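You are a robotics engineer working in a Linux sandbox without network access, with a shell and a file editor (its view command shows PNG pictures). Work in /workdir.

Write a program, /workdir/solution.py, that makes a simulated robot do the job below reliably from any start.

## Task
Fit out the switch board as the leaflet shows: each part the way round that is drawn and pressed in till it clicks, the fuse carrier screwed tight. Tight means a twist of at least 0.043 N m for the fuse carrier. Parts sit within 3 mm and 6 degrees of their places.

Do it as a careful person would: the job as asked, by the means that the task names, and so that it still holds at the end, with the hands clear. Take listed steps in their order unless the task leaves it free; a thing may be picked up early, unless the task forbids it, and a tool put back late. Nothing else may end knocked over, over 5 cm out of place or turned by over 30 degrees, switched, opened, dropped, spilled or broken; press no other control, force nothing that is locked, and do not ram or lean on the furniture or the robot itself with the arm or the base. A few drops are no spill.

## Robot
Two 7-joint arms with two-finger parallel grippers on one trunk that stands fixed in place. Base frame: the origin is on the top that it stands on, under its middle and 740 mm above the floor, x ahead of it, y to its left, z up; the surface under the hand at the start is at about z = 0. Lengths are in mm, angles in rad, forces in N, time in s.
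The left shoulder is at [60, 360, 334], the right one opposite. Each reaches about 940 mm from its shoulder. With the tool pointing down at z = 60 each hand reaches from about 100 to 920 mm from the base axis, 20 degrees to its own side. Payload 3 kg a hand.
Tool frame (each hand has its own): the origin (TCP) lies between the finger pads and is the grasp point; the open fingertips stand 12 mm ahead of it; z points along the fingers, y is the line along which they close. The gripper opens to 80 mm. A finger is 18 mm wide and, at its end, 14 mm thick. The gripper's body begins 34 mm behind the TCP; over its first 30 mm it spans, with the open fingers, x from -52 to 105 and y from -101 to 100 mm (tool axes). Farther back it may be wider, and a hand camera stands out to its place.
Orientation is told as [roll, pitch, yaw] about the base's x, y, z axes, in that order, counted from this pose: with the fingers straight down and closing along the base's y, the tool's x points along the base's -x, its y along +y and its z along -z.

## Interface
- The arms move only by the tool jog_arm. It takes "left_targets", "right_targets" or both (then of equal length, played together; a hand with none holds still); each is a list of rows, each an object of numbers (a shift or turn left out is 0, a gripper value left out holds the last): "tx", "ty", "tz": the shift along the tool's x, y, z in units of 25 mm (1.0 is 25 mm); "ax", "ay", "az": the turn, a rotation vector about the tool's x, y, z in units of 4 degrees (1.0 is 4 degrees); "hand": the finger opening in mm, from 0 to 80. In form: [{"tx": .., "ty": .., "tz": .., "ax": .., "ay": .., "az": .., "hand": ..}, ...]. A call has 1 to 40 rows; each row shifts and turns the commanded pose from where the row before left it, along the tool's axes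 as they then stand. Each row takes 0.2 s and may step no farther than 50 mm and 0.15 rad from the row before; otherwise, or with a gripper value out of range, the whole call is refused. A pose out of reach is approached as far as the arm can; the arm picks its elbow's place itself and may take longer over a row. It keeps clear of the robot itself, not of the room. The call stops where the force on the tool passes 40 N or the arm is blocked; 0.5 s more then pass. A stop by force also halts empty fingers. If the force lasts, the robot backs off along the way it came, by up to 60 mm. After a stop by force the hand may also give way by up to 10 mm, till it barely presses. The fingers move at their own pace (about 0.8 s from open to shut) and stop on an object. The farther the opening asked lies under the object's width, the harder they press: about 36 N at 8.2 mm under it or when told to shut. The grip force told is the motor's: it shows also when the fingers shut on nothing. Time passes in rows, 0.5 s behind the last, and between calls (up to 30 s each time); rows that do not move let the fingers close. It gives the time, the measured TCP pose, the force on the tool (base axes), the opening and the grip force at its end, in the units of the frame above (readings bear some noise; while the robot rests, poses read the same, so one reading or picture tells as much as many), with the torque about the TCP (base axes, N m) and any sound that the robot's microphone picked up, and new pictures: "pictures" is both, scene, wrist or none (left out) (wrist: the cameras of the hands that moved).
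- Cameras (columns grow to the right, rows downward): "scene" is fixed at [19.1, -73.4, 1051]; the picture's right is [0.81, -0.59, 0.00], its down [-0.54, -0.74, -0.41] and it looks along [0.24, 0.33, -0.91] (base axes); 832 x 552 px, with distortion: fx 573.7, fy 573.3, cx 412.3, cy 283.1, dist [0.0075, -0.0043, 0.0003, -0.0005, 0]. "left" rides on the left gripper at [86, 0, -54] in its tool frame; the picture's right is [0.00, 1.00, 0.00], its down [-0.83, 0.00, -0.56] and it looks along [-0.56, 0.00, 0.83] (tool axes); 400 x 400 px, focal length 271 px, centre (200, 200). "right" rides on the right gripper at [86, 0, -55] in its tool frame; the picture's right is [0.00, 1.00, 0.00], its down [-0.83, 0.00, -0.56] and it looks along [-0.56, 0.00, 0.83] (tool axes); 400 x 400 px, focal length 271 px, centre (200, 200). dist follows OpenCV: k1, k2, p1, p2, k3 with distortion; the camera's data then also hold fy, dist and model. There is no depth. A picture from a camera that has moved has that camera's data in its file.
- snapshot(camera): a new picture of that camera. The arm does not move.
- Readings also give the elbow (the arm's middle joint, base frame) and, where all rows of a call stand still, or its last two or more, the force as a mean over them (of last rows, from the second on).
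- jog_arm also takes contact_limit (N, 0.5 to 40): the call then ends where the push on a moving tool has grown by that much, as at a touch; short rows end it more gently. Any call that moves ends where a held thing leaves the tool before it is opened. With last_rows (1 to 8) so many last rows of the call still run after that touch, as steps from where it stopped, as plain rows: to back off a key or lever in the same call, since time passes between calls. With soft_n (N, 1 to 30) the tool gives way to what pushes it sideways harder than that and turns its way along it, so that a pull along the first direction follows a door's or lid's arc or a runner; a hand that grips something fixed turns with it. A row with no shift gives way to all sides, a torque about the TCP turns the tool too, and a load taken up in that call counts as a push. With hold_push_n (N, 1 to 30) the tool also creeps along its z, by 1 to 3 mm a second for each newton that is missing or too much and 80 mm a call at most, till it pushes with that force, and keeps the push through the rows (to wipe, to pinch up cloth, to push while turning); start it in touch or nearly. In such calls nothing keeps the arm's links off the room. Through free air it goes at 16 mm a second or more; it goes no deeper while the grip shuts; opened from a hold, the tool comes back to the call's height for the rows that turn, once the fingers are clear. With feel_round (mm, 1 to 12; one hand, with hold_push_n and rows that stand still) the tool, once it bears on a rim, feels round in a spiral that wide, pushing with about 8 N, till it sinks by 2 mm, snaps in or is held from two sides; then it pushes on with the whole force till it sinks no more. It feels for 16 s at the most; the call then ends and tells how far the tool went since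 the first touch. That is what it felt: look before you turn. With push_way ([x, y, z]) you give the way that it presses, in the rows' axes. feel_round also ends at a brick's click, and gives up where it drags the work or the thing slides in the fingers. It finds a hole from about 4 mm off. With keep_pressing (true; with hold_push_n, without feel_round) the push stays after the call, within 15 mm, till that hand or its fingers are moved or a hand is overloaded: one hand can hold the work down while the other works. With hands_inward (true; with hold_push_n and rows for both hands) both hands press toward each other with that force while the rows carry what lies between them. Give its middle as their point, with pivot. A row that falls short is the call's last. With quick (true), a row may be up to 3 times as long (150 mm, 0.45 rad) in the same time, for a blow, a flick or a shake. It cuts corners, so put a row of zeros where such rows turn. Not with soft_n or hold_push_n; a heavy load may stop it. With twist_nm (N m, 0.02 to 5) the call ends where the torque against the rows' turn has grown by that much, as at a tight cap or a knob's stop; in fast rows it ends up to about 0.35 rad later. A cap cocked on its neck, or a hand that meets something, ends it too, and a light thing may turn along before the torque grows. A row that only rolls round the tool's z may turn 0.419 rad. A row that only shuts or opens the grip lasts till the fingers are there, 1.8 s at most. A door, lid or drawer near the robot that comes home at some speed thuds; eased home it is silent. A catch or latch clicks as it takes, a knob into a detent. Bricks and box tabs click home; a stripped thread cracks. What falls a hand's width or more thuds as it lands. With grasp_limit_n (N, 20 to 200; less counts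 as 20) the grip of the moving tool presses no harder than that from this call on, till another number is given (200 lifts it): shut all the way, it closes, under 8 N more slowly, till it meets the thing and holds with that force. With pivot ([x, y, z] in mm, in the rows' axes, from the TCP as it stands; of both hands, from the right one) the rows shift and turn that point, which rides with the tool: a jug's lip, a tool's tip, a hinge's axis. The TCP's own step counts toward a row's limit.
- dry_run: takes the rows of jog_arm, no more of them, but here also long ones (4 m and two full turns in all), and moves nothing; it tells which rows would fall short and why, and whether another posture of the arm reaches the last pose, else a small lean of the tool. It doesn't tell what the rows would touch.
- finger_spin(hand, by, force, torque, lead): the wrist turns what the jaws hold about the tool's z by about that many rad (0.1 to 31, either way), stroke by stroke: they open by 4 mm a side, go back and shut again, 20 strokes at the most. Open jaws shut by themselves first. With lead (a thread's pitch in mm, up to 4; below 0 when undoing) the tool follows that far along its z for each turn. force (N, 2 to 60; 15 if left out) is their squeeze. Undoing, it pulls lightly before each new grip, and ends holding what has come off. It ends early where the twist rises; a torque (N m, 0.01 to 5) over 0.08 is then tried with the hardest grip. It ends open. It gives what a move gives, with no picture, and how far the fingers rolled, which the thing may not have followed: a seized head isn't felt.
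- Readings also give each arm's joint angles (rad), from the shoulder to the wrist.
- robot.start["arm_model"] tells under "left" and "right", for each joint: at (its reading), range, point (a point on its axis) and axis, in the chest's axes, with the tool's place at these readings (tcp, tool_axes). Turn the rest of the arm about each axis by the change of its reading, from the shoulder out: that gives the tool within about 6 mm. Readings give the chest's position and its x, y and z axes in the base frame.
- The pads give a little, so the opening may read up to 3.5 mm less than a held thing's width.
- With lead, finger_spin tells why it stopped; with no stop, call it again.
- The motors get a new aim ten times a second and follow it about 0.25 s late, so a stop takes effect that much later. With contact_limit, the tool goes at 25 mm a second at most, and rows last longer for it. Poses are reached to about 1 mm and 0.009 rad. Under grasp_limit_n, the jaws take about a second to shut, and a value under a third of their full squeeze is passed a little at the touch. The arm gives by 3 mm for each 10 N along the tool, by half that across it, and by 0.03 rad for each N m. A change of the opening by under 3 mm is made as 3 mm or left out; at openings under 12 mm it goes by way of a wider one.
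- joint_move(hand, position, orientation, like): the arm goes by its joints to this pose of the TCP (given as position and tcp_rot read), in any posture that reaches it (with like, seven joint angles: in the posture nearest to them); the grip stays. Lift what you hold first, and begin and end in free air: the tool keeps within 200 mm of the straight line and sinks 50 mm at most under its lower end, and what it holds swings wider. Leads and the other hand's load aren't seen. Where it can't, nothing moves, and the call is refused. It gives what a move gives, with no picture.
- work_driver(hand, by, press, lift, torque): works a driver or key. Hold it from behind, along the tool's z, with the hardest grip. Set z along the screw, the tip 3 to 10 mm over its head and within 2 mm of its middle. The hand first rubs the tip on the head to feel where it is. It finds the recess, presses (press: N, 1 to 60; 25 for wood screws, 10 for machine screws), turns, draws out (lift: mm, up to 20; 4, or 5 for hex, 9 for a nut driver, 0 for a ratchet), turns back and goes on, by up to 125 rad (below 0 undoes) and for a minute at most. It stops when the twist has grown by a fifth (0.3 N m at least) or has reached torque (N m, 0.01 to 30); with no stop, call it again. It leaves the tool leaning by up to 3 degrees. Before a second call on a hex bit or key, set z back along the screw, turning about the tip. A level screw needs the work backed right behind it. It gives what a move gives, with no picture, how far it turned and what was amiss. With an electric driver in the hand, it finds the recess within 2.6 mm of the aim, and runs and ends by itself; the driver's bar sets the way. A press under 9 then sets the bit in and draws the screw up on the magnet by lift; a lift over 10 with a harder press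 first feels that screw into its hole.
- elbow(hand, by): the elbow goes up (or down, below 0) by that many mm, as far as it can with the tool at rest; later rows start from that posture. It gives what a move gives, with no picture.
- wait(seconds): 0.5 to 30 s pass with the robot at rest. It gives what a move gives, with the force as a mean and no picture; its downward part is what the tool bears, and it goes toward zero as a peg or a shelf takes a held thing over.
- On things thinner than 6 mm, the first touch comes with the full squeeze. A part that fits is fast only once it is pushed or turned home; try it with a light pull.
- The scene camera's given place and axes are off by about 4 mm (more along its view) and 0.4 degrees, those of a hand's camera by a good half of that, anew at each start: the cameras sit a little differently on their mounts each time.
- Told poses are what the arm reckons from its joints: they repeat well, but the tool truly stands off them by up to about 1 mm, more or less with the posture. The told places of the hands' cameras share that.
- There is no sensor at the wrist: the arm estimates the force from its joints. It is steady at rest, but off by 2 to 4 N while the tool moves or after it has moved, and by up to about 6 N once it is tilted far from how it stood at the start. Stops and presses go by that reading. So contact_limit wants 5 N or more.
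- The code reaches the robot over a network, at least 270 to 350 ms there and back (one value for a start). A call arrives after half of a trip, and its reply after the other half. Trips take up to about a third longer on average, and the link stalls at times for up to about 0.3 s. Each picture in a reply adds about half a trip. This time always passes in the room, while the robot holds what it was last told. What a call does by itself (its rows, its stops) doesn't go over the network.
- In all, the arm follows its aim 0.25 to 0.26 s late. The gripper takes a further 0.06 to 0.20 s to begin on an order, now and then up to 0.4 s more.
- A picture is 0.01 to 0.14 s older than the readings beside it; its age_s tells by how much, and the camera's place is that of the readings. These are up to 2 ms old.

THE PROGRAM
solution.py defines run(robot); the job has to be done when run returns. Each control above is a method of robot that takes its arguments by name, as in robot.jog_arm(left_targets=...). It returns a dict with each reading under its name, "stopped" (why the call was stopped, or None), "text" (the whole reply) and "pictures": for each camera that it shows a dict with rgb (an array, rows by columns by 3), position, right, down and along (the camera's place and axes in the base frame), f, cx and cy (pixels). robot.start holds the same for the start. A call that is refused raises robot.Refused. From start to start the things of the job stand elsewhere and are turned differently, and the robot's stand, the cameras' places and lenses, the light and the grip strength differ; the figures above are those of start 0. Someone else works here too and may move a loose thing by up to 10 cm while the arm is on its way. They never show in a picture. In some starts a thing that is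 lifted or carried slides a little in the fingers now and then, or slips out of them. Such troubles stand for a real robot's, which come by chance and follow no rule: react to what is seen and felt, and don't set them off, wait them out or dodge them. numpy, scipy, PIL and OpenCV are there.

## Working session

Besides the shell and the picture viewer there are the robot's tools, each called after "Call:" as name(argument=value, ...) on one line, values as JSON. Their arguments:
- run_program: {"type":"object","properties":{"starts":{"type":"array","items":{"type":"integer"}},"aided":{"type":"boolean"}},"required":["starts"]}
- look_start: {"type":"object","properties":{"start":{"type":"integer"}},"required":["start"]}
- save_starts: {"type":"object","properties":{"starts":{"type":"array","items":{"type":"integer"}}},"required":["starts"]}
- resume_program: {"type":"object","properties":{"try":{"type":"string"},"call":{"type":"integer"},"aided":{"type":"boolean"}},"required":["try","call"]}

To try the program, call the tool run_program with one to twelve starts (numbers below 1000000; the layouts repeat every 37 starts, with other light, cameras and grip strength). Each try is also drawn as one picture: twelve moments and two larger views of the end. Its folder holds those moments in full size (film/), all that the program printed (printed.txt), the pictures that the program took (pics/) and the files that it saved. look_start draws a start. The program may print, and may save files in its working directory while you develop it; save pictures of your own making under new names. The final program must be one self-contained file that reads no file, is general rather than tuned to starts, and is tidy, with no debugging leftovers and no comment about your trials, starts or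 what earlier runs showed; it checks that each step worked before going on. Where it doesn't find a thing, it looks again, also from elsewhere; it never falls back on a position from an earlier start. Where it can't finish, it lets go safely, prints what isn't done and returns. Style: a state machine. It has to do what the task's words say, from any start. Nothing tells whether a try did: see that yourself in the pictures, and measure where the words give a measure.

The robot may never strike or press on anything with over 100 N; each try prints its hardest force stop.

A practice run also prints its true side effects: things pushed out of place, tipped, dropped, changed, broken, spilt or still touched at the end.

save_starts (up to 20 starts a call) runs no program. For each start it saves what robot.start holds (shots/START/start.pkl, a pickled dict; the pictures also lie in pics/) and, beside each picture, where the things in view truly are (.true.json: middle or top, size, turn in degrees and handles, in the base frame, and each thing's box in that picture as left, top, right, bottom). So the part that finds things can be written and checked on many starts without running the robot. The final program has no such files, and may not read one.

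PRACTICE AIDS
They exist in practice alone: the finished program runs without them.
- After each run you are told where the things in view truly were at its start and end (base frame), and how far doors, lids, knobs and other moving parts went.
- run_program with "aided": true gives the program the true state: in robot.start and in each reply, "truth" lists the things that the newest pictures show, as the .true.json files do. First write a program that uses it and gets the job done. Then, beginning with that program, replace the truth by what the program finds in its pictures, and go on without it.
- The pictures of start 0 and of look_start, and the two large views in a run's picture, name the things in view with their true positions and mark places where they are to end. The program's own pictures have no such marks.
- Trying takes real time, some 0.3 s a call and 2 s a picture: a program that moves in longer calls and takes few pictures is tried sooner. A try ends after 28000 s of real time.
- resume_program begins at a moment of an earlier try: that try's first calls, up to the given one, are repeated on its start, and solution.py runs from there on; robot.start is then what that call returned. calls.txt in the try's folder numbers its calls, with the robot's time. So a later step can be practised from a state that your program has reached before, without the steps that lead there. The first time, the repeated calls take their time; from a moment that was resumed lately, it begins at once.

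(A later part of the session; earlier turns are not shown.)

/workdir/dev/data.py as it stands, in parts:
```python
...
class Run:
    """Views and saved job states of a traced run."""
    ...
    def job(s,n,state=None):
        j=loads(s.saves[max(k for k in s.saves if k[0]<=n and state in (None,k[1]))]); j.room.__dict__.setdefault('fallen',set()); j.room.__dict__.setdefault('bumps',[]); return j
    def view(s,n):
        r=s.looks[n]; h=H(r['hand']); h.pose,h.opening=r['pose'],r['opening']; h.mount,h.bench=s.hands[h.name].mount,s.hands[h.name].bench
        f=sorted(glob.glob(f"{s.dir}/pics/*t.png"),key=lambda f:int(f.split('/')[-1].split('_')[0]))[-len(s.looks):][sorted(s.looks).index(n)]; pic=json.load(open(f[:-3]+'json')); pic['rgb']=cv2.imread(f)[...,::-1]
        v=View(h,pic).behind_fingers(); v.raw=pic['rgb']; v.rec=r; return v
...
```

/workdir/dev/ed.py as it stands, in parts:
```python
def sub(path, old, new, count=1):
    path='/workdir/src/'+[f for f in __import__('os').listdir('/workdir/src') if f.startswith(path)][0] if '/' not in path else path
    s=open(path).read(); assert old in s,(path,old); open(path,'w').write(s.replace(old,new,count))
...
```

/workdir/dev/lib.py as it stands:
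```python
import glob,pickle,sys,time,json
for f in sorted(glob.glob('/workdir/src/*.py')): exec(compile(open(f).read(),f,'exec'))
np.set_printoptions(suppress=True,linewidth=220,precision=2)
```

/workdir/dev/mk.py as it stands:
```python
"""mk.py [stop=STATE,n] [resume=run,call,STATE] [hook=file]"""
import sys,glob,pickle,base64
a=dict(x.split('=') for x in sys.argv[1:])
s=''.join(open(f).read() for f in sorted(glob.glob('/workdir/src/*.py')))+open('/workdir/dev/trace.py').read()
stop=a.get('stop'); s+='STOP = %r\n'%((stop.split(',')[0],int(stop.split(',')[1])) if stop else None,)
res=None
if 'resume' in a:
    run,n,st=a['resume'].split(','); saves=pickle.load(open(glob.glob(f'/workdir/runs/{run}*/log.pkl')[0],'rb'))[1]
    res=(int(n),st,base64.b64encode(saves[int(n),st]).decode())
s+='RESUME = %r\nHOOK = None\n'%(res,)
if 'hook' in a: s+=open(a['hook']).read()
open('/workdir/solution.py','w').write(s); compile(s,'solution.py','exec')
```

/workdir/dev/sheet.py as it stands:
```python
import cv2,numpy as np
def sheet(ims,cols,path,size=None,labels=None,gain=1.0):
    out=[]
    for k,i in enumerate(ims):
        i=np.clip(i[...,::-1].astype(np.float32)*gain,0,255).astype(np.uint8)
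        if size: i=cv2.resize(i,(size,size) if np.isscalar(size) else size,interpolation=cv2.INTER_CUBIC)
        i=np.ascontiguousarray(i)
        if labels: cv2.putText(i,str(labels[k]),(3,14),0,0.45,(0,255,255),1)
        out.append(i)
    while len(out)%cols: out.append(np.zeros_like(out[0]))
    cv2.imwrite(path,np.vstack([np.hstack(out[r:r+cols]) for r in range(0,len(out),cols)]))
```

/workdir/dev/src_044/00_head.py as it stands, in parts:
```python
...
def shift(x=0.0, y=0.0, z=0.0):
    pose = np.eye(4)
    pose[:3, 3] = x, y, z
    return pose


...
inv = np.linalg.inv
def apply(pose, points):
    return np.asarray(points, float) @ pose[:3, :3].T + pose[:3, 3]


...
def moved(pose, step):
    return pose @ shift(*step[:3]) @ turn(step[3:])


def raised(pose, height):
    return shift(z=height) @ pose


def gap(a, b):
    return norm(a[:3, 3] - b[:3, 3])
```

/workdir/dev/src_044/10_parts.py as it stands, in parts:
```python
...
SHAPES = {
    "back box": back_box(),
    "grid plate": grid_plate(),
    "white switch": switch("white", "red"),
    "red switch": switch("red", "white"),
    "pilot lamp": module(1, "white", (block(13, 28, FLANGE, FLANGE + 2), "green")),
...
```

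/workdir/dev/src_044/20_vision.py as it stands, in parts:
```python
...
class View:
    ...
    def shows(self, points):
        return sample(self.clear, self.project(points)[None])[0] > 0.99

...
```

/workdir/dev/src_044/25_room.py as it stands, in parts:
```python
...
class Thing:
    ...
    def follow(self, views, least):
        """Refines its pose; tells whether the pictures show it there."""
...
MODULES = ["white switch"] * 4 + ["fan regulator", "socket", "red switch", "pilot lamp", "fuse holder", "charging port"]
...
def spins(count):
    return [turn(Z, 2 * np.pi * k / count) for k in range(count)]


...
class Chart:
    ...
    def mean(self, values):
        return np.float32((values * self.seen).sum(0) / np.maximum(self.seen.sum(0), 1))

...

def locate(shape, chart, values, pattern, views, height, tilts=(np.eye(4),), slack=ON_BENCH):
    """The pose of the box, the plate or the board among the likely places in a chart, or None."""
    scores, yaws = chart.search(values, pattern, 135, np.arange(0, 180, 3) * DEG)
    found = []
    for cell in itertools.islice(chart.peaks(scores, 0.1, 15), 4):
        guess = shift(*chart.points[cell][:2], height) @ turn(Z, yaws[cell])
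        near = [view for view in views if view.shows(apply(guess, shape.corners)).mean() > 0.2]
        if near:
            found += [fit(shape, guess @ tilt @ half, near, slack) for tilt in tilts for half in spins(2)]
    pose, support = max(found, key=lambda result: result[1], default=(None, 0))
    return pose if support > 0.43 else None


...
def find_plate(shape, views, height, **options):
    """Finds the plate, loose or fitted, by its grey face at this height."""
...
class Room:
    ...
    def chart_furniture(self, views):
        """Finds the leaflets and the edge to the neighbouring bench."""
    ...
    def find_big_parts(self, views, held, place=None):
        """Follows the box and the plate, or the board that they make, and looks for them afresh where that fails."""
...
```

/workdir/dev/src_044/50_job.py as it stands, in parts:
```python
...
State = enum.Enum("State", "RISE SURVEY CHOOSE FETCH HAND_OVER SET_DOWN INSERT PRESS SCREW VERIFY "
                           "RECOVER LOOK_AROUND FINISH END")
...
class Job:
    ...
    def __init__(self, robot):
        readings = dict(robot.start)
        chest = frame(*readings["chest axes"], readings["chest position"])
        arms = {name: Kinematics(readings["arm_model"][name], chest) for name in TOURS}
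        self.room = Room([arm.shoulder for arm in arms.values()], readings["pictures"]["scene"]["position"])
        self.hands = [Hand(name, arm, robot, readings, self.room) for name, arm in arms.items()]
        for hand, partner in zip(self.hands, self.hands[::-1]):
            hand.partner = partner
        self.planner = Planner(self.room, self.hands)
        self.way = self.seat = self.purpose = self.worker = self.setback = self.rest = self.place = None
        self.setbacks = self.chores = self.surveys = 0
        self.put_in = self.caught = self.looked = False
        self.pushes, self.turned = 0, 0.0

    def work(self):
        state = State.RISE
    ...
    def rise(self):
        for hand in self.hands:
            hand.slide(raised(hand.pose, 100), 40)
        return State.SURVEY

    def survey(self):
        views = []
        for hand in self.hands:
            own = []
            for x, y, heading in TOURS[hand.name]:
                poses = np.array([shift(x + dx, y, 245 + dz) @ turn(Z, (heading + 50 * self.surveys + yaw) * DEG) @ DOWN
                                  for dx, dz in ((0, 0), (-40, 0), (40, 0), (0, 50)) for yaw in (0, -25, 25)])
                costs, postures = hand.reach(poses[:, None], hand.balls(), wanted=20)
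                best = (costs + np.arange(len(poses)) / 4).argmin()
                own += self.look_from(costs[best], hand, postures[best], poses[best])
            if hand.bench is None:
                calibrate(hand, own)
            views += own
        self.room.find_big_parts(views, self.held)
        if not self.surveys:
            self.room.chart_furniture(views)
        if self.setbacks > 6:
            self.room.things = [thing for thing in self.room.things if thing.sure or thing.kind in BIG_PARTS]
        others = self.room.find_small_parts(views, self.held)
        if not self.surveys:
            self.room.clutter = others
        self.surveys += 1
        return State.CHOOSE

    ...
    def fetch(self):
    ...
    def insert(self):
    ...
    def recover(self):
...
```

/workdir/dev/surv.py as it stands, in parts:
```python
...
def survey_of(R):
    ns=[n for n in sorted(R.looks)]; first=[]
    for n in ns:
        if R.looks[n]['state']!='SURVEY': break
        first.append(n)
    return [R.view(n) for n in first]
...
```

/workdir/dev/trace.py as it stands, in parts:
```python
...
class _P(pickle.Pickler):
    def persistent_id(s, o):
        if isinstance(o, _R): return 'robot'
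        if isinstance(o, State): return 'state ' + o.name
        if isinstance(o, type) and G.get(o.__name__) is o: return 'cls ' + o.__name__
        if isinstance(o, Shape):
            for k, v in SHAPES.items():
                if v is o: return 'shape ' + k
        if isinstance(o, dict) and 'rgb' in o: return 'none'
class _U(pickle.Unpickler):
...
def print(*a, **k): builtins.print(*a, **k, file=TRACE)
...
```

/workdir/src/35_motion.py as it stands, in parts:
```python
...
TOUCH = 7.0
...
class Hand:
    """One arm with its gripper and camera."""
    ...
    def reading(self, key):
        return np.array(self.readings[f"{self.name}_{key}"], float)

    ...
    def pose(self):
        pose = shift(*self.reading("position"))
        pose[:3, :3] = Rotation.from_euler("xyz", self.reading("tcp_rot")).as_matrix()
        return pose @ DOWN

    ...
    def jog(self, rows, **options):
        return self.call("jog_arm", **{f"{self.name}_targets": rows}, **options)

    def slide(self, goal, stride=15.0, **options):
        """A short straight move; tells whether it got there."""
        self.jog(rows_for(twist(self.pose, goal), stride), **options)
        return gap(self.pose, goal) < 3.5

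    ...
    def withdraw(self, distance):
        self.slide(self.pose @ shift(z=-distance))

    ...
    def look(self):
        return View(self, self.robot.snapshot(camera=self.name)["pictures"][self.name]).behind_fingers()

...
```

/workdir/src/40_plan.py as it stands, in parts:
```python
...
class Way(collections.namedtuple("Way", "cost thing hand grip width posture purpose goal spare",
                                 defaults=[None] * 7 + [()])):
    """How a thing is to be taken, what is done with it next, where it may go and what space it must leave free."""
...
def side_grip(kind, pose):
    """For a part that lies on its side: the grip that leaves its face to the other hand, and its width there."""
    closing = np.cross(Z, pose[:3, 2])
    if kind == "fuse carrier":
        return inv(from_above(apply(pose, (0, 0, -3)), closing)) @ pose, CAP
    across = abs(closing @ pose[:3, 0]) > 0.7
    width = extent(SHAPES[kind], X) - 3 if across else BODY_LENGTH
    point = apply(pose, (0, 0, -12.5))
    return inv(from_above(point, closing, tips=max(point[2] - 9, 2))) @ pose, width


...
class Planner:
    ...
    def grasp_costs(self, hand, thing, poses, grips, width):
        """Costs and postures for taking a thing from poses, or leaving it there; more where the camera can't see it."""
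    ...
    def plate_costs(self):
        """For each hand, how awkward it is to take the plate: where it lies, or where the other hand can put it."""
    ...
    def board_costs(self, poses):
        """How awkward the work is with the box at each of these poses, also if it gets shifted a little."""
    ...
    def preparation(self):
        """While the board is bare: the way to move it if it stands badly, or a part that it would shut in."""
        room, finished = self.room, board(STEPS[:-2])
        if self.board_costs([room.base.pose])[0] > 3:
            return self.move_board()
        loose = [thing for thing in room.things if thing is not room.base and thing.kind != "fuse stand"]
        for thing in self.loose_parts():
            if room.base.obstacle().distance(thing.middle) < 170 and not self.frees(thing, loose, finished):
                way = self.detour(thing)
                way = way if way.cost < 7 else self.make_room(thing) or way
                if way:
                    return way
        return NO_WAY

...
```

View /workdir/dev/o.png

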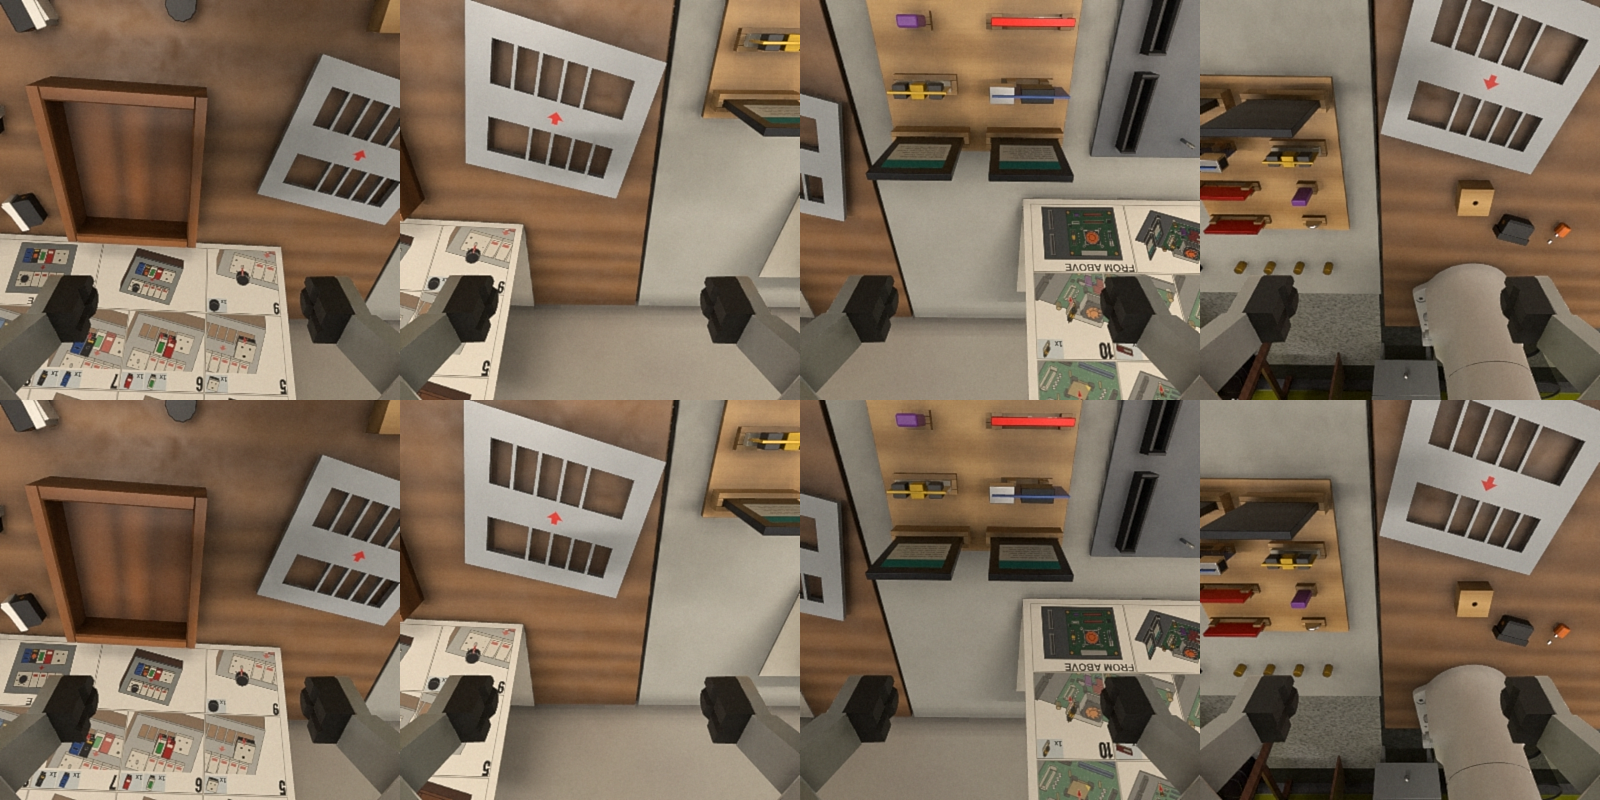

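```bash
cd /workdir; cat > dev/t75.py <<'E'
__name__='x'
exec(open('dev/surv.py').read())
j=Run('049_start158').job(172); print([(b.pose[:2,3].round(),b.half.round()) for b in j.room.clutter if b.half.max()>50])
f0=fit
def agree(shape,pose,views):
    return np.average([f0(shape,pose,[v],(2,2,.3,.002,.002,.005),reaches=(4,3,2,1.5))[1] for v in views],weights=[v.shows(apply(pose,shape.corners)).mean() for v in views])
for d in sorted(glob.glob('runs/048*')+glob.glob('runs/03[345]*')):
    R=Run(d[5:]); vs=survey_of(R)[:11]; out=d[5:]
    for f in (find_box,lambda vs:find_plate(SHAPES['grid plate'],vs,16.)):
        L=[]
        def fit(shape,guess,near,*a,**k):
            r=f0(shape,guess,near,*a,**k); L.append((r[1],r[0],near,shape)); return r
        f(vs); L.sort(key=lambda a:-a[0]); b=L[0]; o=[a for a in L if gap(a[1],b[1])>6][:1]+[a for a in L if gap(a[1],b[1])>100][:1]
        out+='  | '+' '.join('%.2f/%.2f'%(a[0],agree(a[3],a[1],a[2])) for a in [b]+o)
    print(out,flush=True)
E
python3 dev/t75.py
```

```text
[(array([348., 407.]), array([100.,  35.,  22.]))]Traceback (most recent call last):
  File "/workdir/dev/t75.py", line 8, in <module>
    R=Run(d[5:]); vs=survey_of(R)[:11]; out=d[5:]
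                     ~~~~~~~~~^^^
  File "<string>", line 9, in survey_of
  File "<string>", line 23, in view
IndexError: list index out of range
```

```bash
cd /workdir; for d in runs/0[34]*; do echo -n "$d:$(ls $d/pics 2>/dev/null| wc -l) "; done | tr ' ' '\n' | grep -v ":0" | tr '\n' ' '; df -h . | tail -1; sed -i "s#glob.glob('runs/048\*')+glob.glob('runs/03\[345\]\*')#[d for d in glob.glob('runs/0[34]*') if glob.glob(d+'/log.pkl') and len(glob.glob(d+'/pics/*'))>150]#" dev/t75.py; python3 dev/t75.py
```

```text
runs/043_start62:264 runs/043_start99:284 runs/044_start31:332 runs/044_start32:272 runs/044_start33:264 runs/044_start34:284 runs/044_start35:258 runs/044_start36:270 runs/045_start31:312 runs/045_start35:270 runs/045_start36:314 runs/046_start35:32 runs/047_start35:34 runs/048_start149:298 runs/048_start152:266 runs/048_start155:278 runs/048_start158:332 runs/048_start159:286 runs/048_start160:272 runs/048_start161:312 runs/048_start162:270 runs/048_start166:344 runs/048_start170:282 runs/048_start68:294 runs/048_start72:300 runs/049_start152:82 runs/049_start158:192 runs/049_start159:92 runs/049_start162:76 runs/049_start166:92 runs/049_start68:80 /dev/vda        252G  3.1G   79G   4% /
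[(array([348., 407.]), array([100.,  35.,  22.]))]
043_start62  | 0.47/0.62 0.38/0.51  | 0.58/0.80 0.32/0.40 0.05/0.06
043_start99  | 0.58/0.82 0.41/0.62  | 0.59/0.74 0.26/0.36
045_start31  | 0.59/0.72 0.38/0.44  | 0.65/0.74 0.28/0.41 0.05/0.06
045_start35  | 0.64/0.82 0.29/0.37  | 0.59/0.77 0.34/0.36 0.06/0.07
045_start36  | 0.52/0.77 0.38/0.45  | 0.50/0.77 0.20/0.37 0.04/0.05
048_start149  | 0.69/0.75 0.40/0.39  | 0.62/0.70 0.17/0.20 0.17/0.20
048_start152  | 0.47/0.59 0.26/0.27  | 0.58/0.73 0.35/0.44 0.22/0.24
048_start155  | 0.72/0.84 0.40/0.41  | 0.59/0.75 0.40/0.51 0.05/0.06
048_start158  | 0.68/0.87 0.43/0.56  | 0.42/0.77 0.20/0.39 0.05/0.06
048_start159  | 0.67/0.88 0.32/0.40  | 0.76/0.77 0.34/0.35
048_start160  | 0.60/0.72 0.33/0.42  | 0.74/0.79 0.37/0.40 0.06/0.06
048_start161  | 0.65/0.81 0.35/0.42  | 0.69/0.76 0.31/0.34 0.06/0.07
048_start162  | 0.74/0.87 0.44/0.53  | 0.52/0.80 0.37/0.53
048_start166  | 0.50/0.62 0.34/0.37  | 0.68/0.78 0.31/0.33 0.07/0.08
048_start170  | 0.63/0.65 0.33/0.36  | 0.78/0.78 0.35/0.37 0.19/0.21
048_start68  | 0.79/0.79 0.41/0.45  | 0.68/0.75 0.31/0.40 0.05/0.05
048_start72  | 0.39/0.58 0.27/0.26  | 0.60/0.77 0.32/0.35 0.20/0.22
049_start158  | 0.54/0.64 0.32/0.36  | 0.42/0.77 0.24/0.25 0.24/0.25
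```

```bash
cd /workdir; cat dev/ed.py; cat > /tmp/e.py <<'E'
exec(open('/workdir/dev/ed.py').read())
sub('25','''            found += [fit(shape, guess @ tilt @ half, near, slack) for tilt in tilts for half in spins(2)]
    pose, support = max(found, key=lambda result: result[1], default=(None, 0))
    return pose if support > 0.43 else None
''','''            found += [(*fit(shape, guess @ tilt @ half, near, slack), near) for tilt in tilts for half in spins(2)]
    pose, _, near = max(found, key=lambda result: result[1], default=(None, 0, []))
    return pose if near and agreement(shape, pose, near) > 0.47 else None
''')
sub('25','''def locate(''','''def agreement(shape, pose, views):
    """The share of a big part's edges that show near a pose, where each picture may be a little off."""
    supports = [fit(shape, pose, [view], (2, 2, 0.3, 0.002, 0.002, 0.005), reaches=(4, 3, 2, 1.5))[1] for view in views]
    return np.average(supports, weights=[1 + view.shows(apply(pose, shape.corners)).sum() for view in views])


def locate(''')
sub('50','''        self.room.find_big_parts(views, self.held)
        if not self.surveys:
            self.room.chart_furniture(views)
''','''        untouched = self.way is None
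        if untouched:
            views, self.overview = self.overview + views, self.overview or views
        self.room.find_big_parts(views, self.held)
        if untouched:
            self.room.chart_furniture(views)
''')
sub('50','''        if not self.surveys:
            self.room.clutter = others
''','''        if untouched:
            self.room.clutter = others
''')
sub('50','''        self.pushes, self.turned = 0, 0.0

''','''        self.pushes, self.turned, self.overview = 0, 0.0, []

''')
sub('40','''        if self.board_costs([room.base.pose])[0] > 3:
''','''        if self.board_costs([room.base.pose])[0] > max(3, 2 + self.plate_costs().min()):
''')
sub('40','''    """For a part that lies on its side: the grip that leaves its face to the other hand, and its width there."""
''','''    """For a part that lies on its side: the grip that leaves its face to the other hand, and its width there.

    The pads sit midway up a module's body, so that they bear on its faces and not on its edges.
    """
''')
sub('40','tips=max(point[2] - 9, 2)','tips=max(point[2] - 10.5, 0.6)')
E
python3 /tmp/e.py; python3 dev/show.py 048_start161 | cut -c1-220 | head -60
```

```text
def sub(path, old, new, count=1):
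    path='/workdir/src/'+[f for f in __import__('os').listdir('/workdir/src') if f.startswith(path)][0] if '/' not in path else path
    s=open(path).read(); assert old in s,(path,old); open(path,'w').write(s.replace(old,new,count))
def cut(path, start, end, new):
    """replace from start (inclusive) to end (exclusive)"""
    path='/workdir/src/'+[f for f in __import__('os').listdir('/workdir/src') if f.startswith(path)][0]
    s=open(path).read(); i=s.index(start); j=s.index(end,i+1) if end else len(s); open(path,'w').write(s[:i]+new+s[j:])
== 048_start161
  Ri Su Fe Se Fe In Ve:plat Fe Se Fe Ha In Ve:swit Fe Se Fe Ha In Ve:swit Fe Se Fe Ha In Ve:swit Fe Se Fe Ha
#261  #261 joint_move stopped (left hand): the held thing left the tool; the commanded pose is now the measured {'heard': 'thud'} F [0.2, -2.0, 0.2] w 0.0
#261 HAND_OVER: the white switch slipped out of the fingers
  Re Lo Fe Se Lo Fe Ha In Ve:swit Fe Se Fe In Ve:regu Fe Se Fe In Ve:sock Fe Ha In
#455  pressed [ 0.25 0.4 1.11 -0.01 -0. 0. ]
  Ve:swit Pr Ve:swit Fe Ha In Ve:lamp Fe Se Fe Ha In Ve:hold Fe Ha In Ve:port Fe Se Fe Ha In Sc Ve:carr Fe Se Fe In Ve:knob Fi
#735 END #736 1570s fitted 13 cpu 225
```

View /workdir/runs/048_start161/film.png

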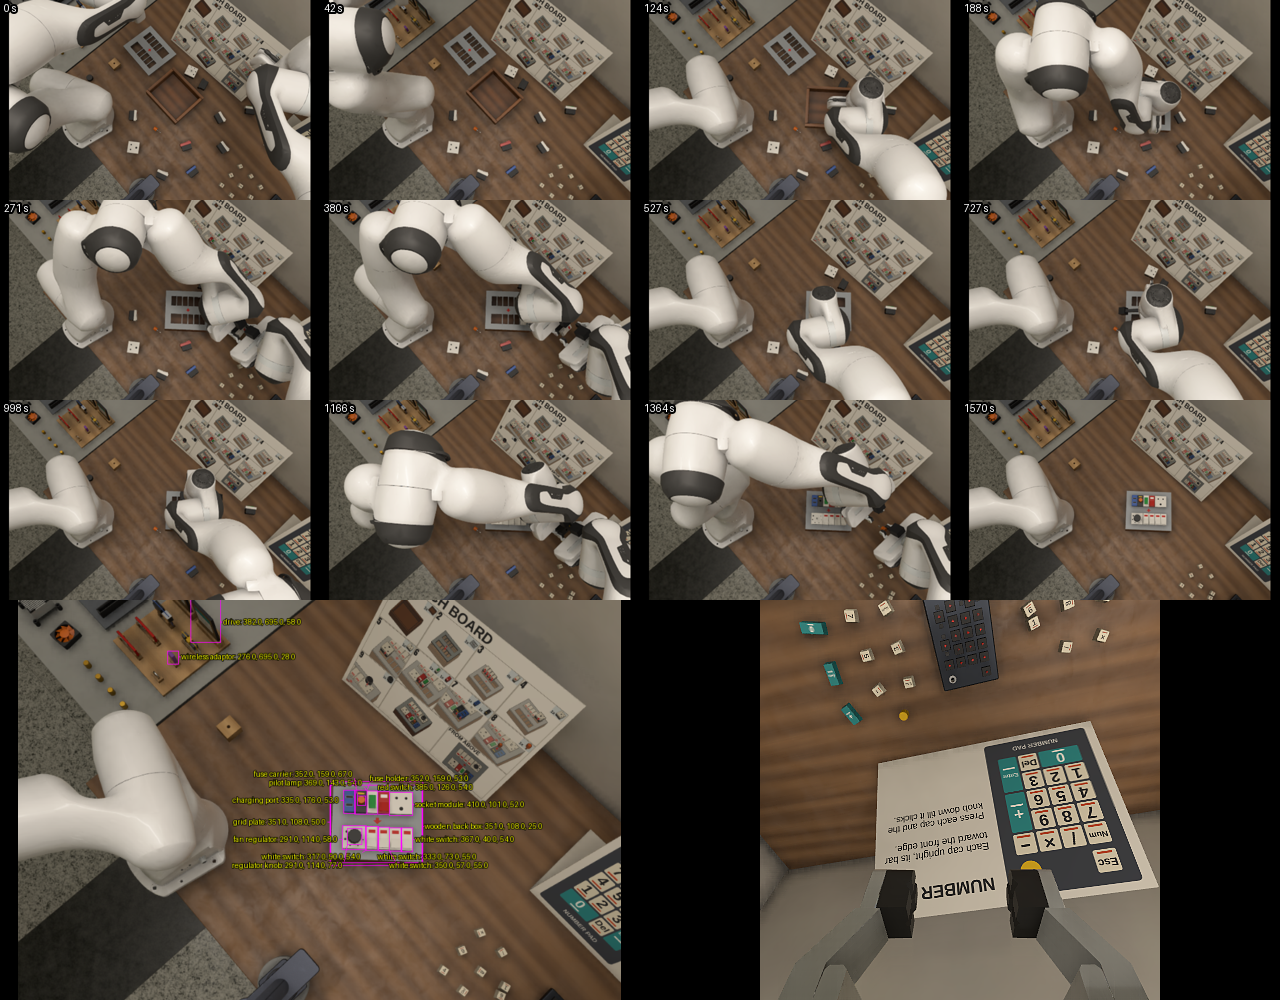

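```bash
cd /workdir; python3 dev/show.py 048_start161 245 300 -v | cut -c1-330; cat > dev/t76.py <<'E'
import sys; sys.path.insert(0,'dev')
from data import *
r=Run('048_start161'); seen={}
for n in sorted(r.looks):
    for t in r.looks[n]['truth']:
        if t['name']=='key cap': seen.setdefault((tuple(t['centre']),t['yaw']),[]).append(n)
for k,v in seen.items(): print(k,v[:3],v[-3:])
j=r.job(262,'RECOVER'); print(j.hands[1].name,j.hands[1].pose)
print([(b.pose[:2,3].round().tolist(),b.half[:2].round().tolist()) for b in j.room.clutter])
E
python3 dev/t76.py; grep -n "things" runs/048_start161/trace.txt | cut -c1-420
```

```text
== 048_start161
 #245 grip [0.79 0.83 0. ] [-1.85 -0.08 1.17] [ 0.09 -3.17 -0.09]
 #247 jog_arm stopped in row 5 (right hand): the force on the tool changed by as much as was asked; the {} F [0.6, 0.3, 0.5] w 46.0
 way 0.3 white switch [ 421. -128. 11.] left HAND_OVER tilt 0 w 40.0 cpu 0.2
#249 555s FETCH white switch
 #255 follow white switch True [ 0.66 -0.91 0.66 0.63] [-0.28 0.11 -0.04] 0.4 
 #257 follow white switch True [ 0.73 -0.9 0.73 0.74] [ 0.14 0.13 -0.32] 0.2 
#260 576s HAND_OVER white switch
 #261 joint_move stopped (left hand): the held thing left the tool; the commanded pose is now the measured {'heard': 'thud'} F [0.2, -2.0, 0.2] w 0.0
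HAND_OVER: the white switch slipped out of the fingers
#261 584s RECOVER white switch
#261 584s LOOK_AROUND white switch
 things fan regulator 485,228; socket 84,149; fuse stand 263,484; pilot lamp 553,-64; red switch 248,9; charging port 197,-82; fuse holder 486,151; knob 140,511; fuse carrier 204,137; board 
 way 2.6 white switch [ 380. -310. 18.] right SET_DOWN tilt 33 w 48.0 cpu 7.4
#269 600s FETCH white switch
 #272 follow white switch True [ 0.72 -0.8 0.86 0.73] [-0.74 -4.29 -2.15] 1.1 
 #274 follow white switch True [ 0.6 -0.77 0.61 0.75] [-0.03 -0.02 0.07] 1.5 
#277 625s SET_DOWN white switch
 #280 grip [0.56] [-0.51 -0. 0.22] [ 0.1 0.07 -0.05]
 #282 jog_arm stopped in row 5 (right hand): the force on the tool changed by as much as was asked; the {} F [-0.2, -1.3, 0.1] w 40.3
#284 643s LOOK_AROUND white switch
 things fan regulator 485,228; socket 84,149; fuse stand 263,484; pilot lamp 553,-64; red switch 248,9; charging port 197,-82; fuse holder 486,151; knob 140,511; fuse carrier 204,137; board 
 way 0.6 white switch [ 394. -104. 11.] left HAND_OVER tilt 0 w 40.0 cpu 0.2
#294 665s FETCH white switch
 #299 follow white switch True [ 0.63 -0.92 0.62 0.59] [0.26 0.49 0.08] 0.4 
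((360.0, -250.0, 7.0), 166.0) [5, 11, 272] [486, 488, 705]
((356.0, -195.0, 7.0), -113.0) [5, 7, 11] [705, 715, 717]
((303.0, -194.0, 7.0), 158.0) [7, 9, 70] [723, 725, 735]
((249.0, -196.0, 7.0), -78.0) [9, 27, 237] [723, 725, 735]
((316.0, -299.0, 7.0), 105.0) [272, 274] [272, 274]
left [[ -0.     1.     0.   420.1 ]
 [  0.71   0.01  -0.7  -71.6 ]
 [ -0.7    0.    -0.71 179.6 ]
 [  0.     0.     0.     1.  ]]
[([58.0, 511.0], [8.0, 6.0]), ([78.0, 488.0], [10.0, 11.0]), ([112.0, 493.0], [6.0, 12.0]), ([312.0, -410.0], [50.0, 71.0]), ([248.0, -306.0], [10.0, 10.0]), ([248.0, -251.0], [8.0, 10.0]), ([246.0, -198.0], [6.0, 8.0]), ([300.0, -306.0], [10.0, 8.0]), ([300.0, -250.0], [10.0, 8.0]), ([302.0, -197.0], [8.0, 6.0]), ([357.0, -306.0], [6.0, 8.0]), ([356.0, -196.0], [6.0, 6.0]), ([360.0, -251.0], [8.0, 8.0]), ([657.0, 427.0], [5.0, 5.0])]
3:   things back box 356,197; grid plate 423,429; fan regulator 485,228; socket 84,149; fuse stand 263,484; white switch 435,0; white switch 356,-94; pilot lamp 553,-63; red switch 248,9; white switch 98,-7; charging port 197,-82; white switch 170,252; fuse holder 486,151; knob 140,511; fuse carrier 204,137 clutter 14
121:   things fan regulator 485,228; socket 84,149; fuse stand 263,484; pilot lamp 553,-64; red switch 248,9; charging port 197,-82; fuse holder 486,151; knob 140,511; fuse carrier 204,137; board 349,107; white switch 379,-309 clutter 14
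130:   things fan regulator 485,228; socket 84,149; fuse stand 263,484; pilot lamp 553,-64; red switch 248,9; charging port 197,-82; fuse holder 486,151; knob 140,511; fuse carrier 204,137; board 349,105; white switch 394,-104 clutter 14
```

```bash
cd /workdir
cat > dev/h12.py <<'E'
def HOOK(job,R):
    rng=np.random.default_rng(2); tally=collections.Counter()
    class Done(BaseException): pass
    class Next(BaseException): pass
    def _close(h,thing,width,slack=4.0):
        grip=job.way.grip; goal=thing.pose@inv(grip); at=h.pose[2,3]
        h.slide(raised(h.pose,-5),0.5,contact_limit=5); print('   TOUCH',h.name,thing.kind,goal[:3,3],'arrived',at,'low',h.pose[2,3],h.reading('force'),bool(h.readings['stopped']))
        h.slide(raised(h.pose,8)); zs=[]
        for i in range(40):
            if i==20:
                h.slide(goal@shift(z=-23)); thing.follow([h.look()],0.3); goal=thing.pose@inv(grip); h.slide(goal,5.0,contact_limit=7)
            p=rng.uniform(-1,1,6)*(1.0,1.0,0.3,0.003,0.003,0.008); h.slide(moved(goal,p))
            before=h.pose; r=h.jog([{'hand':0.}]); tally['n']+=1; zs.append(before[2,3])
            if r['stopped']: print('   TRIAL',i,p,before[2,3],h.opening,r['stopped'])
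            h.jog([{'hand':54.}])
            if r['stopped']: h.withdraw(70); raise Done
        print('   heights',np.percentile(zs,[0,10,50,90,100])); h.withdraw(70); raise Next
    Hand.close_on=_close
    job.rise(); job.survey()
    try:
        for thing in list(job.room.things):
            if thing.kind in MODULES and abs(thing.pose[2,2])<.3 and tally['n']<200:
                grip,width=side_grip(thing.kind,thing.pose)
                ways=[]
                for h in job.hands:
                    c,q=job.planner.grasp_costs(h,thing,[thing.pose],[grip],width); ways.append(Way(c[0],thing,h,grip,width,q[0],State.HAND_OVER))
                job.way=min(ways)
                if job.way.cost<3:
                    try: job.fetch()
                    except Next: pass
                    except Setback as e: print('SETBACK',e); job.setback=e; job.recover()
    except Done: pass
    builtins.print(dict(tally))
E
sed -i "s/        if isinstance(o, dict) and 'rgb' in o: return 'none'/        if isinstance(o, View) or isinstance(o, dict) and 'rgb' in o: return 'none'/" dev/trace.py
python3 dev/mk.py hook=dev/h12.py
```

```text
(no output)
```

Call:
run_program(starts=[158,166,152,162], aided=true)

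```text
start 158: the program ran to its end; ended at 340 s after 220 calls; force stops 1, the hardest at 40 N; side effects: none; picture: runs/050_start158/film.png
truly, at the start (base frame, mm): wooden back box middle [420.0, 131.0, 25.0], turned 177.0 degrees; grid plate middle [402.0, 392.0, 8.0], turned 75.0 degrees; white switch middle [363.0, -30.0, 11.0], turned -16.0 degrees; white switch middle [297.0, -159.0, 11.0], turned 127.0 degrees; white switch middle [262.0, 57.0, 11.0], turned -73.0 degrees; white switch middle [489.0, -21.0, 11.0], turned 103.0 degrees; fan regulator middle [173.0, 104.0, 22.0], turned 159.0 degrees; socket module middle [524.0, -251.0, 16.0], turned 60.0 degrees; red switch middle [192.0, -4.0, 11.0], turned -22.0 degrees; pilot lamp middle [416.0, -178.0, 11.0], turned -167.0 degrees; fuse holder middle [211.0, 319.0, 11.0], turned -17.0 degrees; charging port middle [489.0, -91.0, 11.0], turned 164.0 degrees; fuse carrier middle [200.0, 254.0, 8.0], turned 156.0 degrees; regulator knob middle [263.0, 192.0, 8.0], turned 22.0 degrees; leaflet middle [641.0, 117.0, 133.0], turned -93.0 degrees; key chart middle [587.0, -510.0, 133.0], turned -90.0 degrees
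truly, at the end (base frame, mm): wooden back box middle [420.0, 131.0, 25.0], turned 177.0 degrees; grid plate middle [402.0, 392.0, 8.0], turned 75.0 degrees; white switch middle [363.0, -30.0, 11.0], turned -16.0 degrees; white switch middle [297.0, -159.0, 11.0], turned 127.0 degrees; white switch middle [262.0, 57.0, 11.0], turned -73.0 degrees; white switch middle [489.0, -21.0, 11.0], turned 103.0 degrees; fan regulator middle [173.0, 104.0, 22.0], turned 159.0 degrees; socket module middle [524.0, -251.0, 16.0], turned 60.0 degrees; red switch middle [192.0, -4.0, 11.0], turned -22.0 degrees; pilot lamp middle [421.0, -177.0, 11.0], turned -167.0 degrees; fuse holder middle [210.0, 320.0, 11.0], turned -17.0 degrees; charging port middle [489.0, -91.0, 11.0], turned 164.0 degrees; fuse carrier middle [200.0, 254.0, 8.0], turned 156.0 degrees; fuse stand middle [263.0, 385.0, 12.0], turned -90.0 degrees; coin cell middle [223.0, 595.0, 18.0], turned -90.0 degrees; wireless adaptor middle [276.0, 595.0, 28.0], turned -90.0 degrees
{'n': 56}
END #220 340s fitted 0 cpu 12

start 166: the program ran to its end; ended at 338 s after 193 calls; force stops 2, the hardest at 40 N; side effects: none; picture: runs/050_start166/film.png
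truly, at the start (base frame, mm): wooden back box middle [354.0, 451.0, 25.0], turned -90.0 degrees; grid plate middle [391.0, 677.0, 8.0], turned -85.0 degrees; white switch middle [479.0, 383.0, 11.0], turned -179.0 degrees; white switch middle [310.0, 213.0, 11.0], turned 54.0 degrees; white switch middle [396.0, 177.0, 11.0], turned -19.0 degrees; white switch middle [466.0, 309.0, 11.0], turned 104.0 degrees; fan regulator middle [515.0, 79.0, 22.0], turned 158.0 degrees; socket module middle [487.0, 178.0, 16.0], turned 96.0 degrees; red switch middle [219.0, 246.0, 11.0], turned 52.0 degrees; pilot lamp middle [250.0, 82.0, 11.0], turned -164.0 degrees; fuse holder middle [315.0, 299.0, 11.0], turned -107.0 degrees; charging port middle [317.0, 130.0, 11.0], turned 136.0 degrees; fuse carrier middle [186.0, 612.0, 8.0], turned -176.0 degrees; regulator knob middle [201.0, 673.0, 8.0], turned -145.0 degrees; key chart middle [587.0, -210.0, 133.0], turned -90.0 degrees; leaflet middle [637.0, 438.0, 133.0], turned -93.0 degrees
truly, at the end (base frame, mm): wooden back box middle [354.0, 451.0, 25.0], turned -90.0 degrees; grid plate middle [391.0, 677.0, 8.0], turned -85.0 degrees; white switch middle [479.0, 383.0, 11.0], turned -179.0 degrees; white switch middle [310.0, 213.0, 11.0], turned 54.0 degrees; white switch middle [396.0, 177.0, 11.0], turned -19.0 degrees; white switch middle [466.0, 308.0, 11.0], turned 104.0 degrees; fan regulator middle [515.0, 79.0, 22.0], turned 158.0 degrees; socket module middle [487.0, 178.0, 16.0], turned 96.0 degrees; red switch middle [219.0, 246.0, 11.0], turned 52.0 degrees; pilot lamp middle [250.0, 82.0, 11.0], turned -164.0 degrees; fuse holder middle [316.0, 306.0, 11.0], turned -111.0 degrees; charging port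 middle [317.0, 130.0, 11.0], turned 136.0 degrees; leaflet middle [638.0, 438.0, 133.0], turned -93.0 degrees; key cap middle [356.0, 5.0, 7.0], turned -113.0 degrees; key cap middle [303.0, 6.0, 7.0], turned 158.0 degrees; key cap middle [249.0, 4.0, 7.0], turned -78.0 degrees
{'n': 46}
END #193 338s fitted 0 cpu 17

start 152: the program ran to its end; ended at 559 s after 385 calls; force stops 2, the hardest at 40 N; side effects: none; picture: runs/050_start152/film.png
truly, at the start (base frame, mm): wooden back box middle [345.0, 261.0, 25.0], turned -96.0 degrees; grid plate middle [434.0, 494.0, 8.0], turned 78.0 degrees; white switch middle [200.0, -175.0, 11.0], turned 153.0 degrees; white switch middle [405.0, -112.0, 11.0], turned -67.0 degrees; white switch middle [111.0, 57.0, 11.0], turned 42.0 degrees; white switch middle [451.0, -25.0, 11.0], turned -131.0 degrees; fan regulator middle [198.0, 81.0, 22.0], turned -144.0 degrees; socket module middle [494.0, 129.0, 16.0], turned -161.0 degrees; red switch middle [179.0, 281.0, 11.0], turned -64.0 degrees; pilot lamp middle [297.0, 112.0, 11.0], turned -94.0 degrees; fuse holder middle [179.0, 343.0, 11.0], turned -94.0 degrees; charging port middle [320.0, -66.0, 11.0], turned 94.0 degrees; fuse carrier middle [284.0, 417.0, 8.0], turned 12.0 degrees; regulator knob middle [169.0, 473.0, 8.0], turned 102.0 degrees; leaflet middle [644.0, 232.0, 133.0], turned -89.0 degrees; drive middle [382.0, 695.0, 58.0], turned -180.0 degrees
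truly, at the end (base frame, mm): wooden back box middle [345.0, 261.0, 25.0], turned -96.0 degrees; grid plate middle [434.0, 494.0, 8.0], turned 78.0 degrees; white switch middle [401.0, -105.0, 11.0], turned -68.0 degrees; white switch middle [110.0, 53.0, 11.0], turned 41.0 degrees; white switch middle [451.0, -25.0, 11.0], turned -131.0 degrees; fan regulator middle [198.0, 81.0, 22.0], turned -144.0 degrees; socket module middle [494.0, 129.0, 16.0], turned -161.0 degrees; red switch middle [179.0, 281.0, 11.0], turned -64.0 degrees; pilot lamp middle [297.0, 118.0, 11.0], turned -94.0 degrees; fuse holder middle [179.0, 343.0, 11.0], turned -94.0 degrees; charging port middle [320.0, -66.0, 11.0], turned 94.0 degrees; fuse carrier middle [284.0, 417.0, 8.0], turned 12.0 degrees; regulator knob middle [169.0, 473.0, 8.0], turned 102.0 degrees; key cap middle [356.0, -195.0, 7.0], turned -113.0 degrees; drive middle [382.0, 695.0, 58.0], turned -180.0 degrees; wireless adaptor middle [276.0, 695.0, 28.0], turned -90.0 degrees
{'n': 106}
END #385 559s fitted 0 cpu 14

start 162: the program ran to its end; ended at 482 s after 337 calls; force stops 1, the hardest at 40 N; side effects: none; picture: runs/050_start162/film.png
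truly, at the start (base frame, mm): wooden back box middle [287.0, 70.0, 25.0], turned -180.0 degrees; grid plate middle [348.0, 280.0, 8.0], turned -97.0 degrees; white switch middle [439.0, 78.0, 11.0], turned 15.0 degrees; white switch middle [448.0, -217.0, 11.0], turned -39.0 degrees; white switch middle [221.0, -76.0, 11.0], turned 14.0 degrees; white switch middle [305.0, -64.0, 11.0], turned -25.0 degrees; fan regulator middle [448.0, -84.0, 22.0], turned 107.0 degrees; socket module middle [379.0, -97.0, 16.0], turned -84.0 degrees; red switch middle [234.0, -247.0, 11.0], turned -53.0 degrees; pilot lamp middle [94.0, -169.0, 11.0], turned 43.0 degrees; fuse holder middle [446.0, -281.0, 11.0], turned 77.0 degrees; charging port middle [295.0, -132.0, 11.0], turned 78.0 degrees; fuse carrier middle [224.0, 193.0, 8.0], turned 174.0 degrees; regulator knob middle [137.0, 145.0, 8.0], turned 11.0 degrees; leaflet middle [593.0, 101.0, 133.0], turned -89.0 degrees; key chart middle [537.0, -560.0, 133.0], turned -90.0 degrees
truly, at the end (base frame, mm): wooden back box middle [287.0, 70.0, 25.0], turned -180.0 degrees; white switch middle [439.0, 78.0, 11.0], turned 15.0 degrees; white switch middle [448.0, -217.0, 11.0], turned -39.0 degrees; white switch middle [221.0, -76.0, 11.0], turned 14.0 degrees; white switch middle [305.0, -64.0, 11.0], turned -25.0 degrees; fan regulator middle [448.0, -84.0, 22.0], turned 107.0 degrees; socket module middle [379.0, -97.0, 16.0], turned -84.0 degrees; red switch middle [234.0, -247.0, 11.0], turned -53.0 degrees; pilot lamp middle [92.0, -173.0, 11.0], turned 44.0 degrees; fuse holder middle [445.0, -287.0, 11.0], turned 77.0 degrees; charging port middle [295.0, -132.0, 11.0], turned 78.0 degrees; fuse carrier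 middle [224.0, 193.0, 8.0], turned 174.0 degrees; regulator knob middle [137.0, 145.0, 8.0], turned 11.0 degrees; key cap middle [306.0, -345.0, 7.0], turned -113.0 degrees; key cap middle [254.0, -344.0, 7.0], turned 158.0 degrees; key cap middle [199.0, -346.0, 7.0], turned -78.0 degrees
{'n': 92}
END #337 482s fitted 0 cpu 13
```

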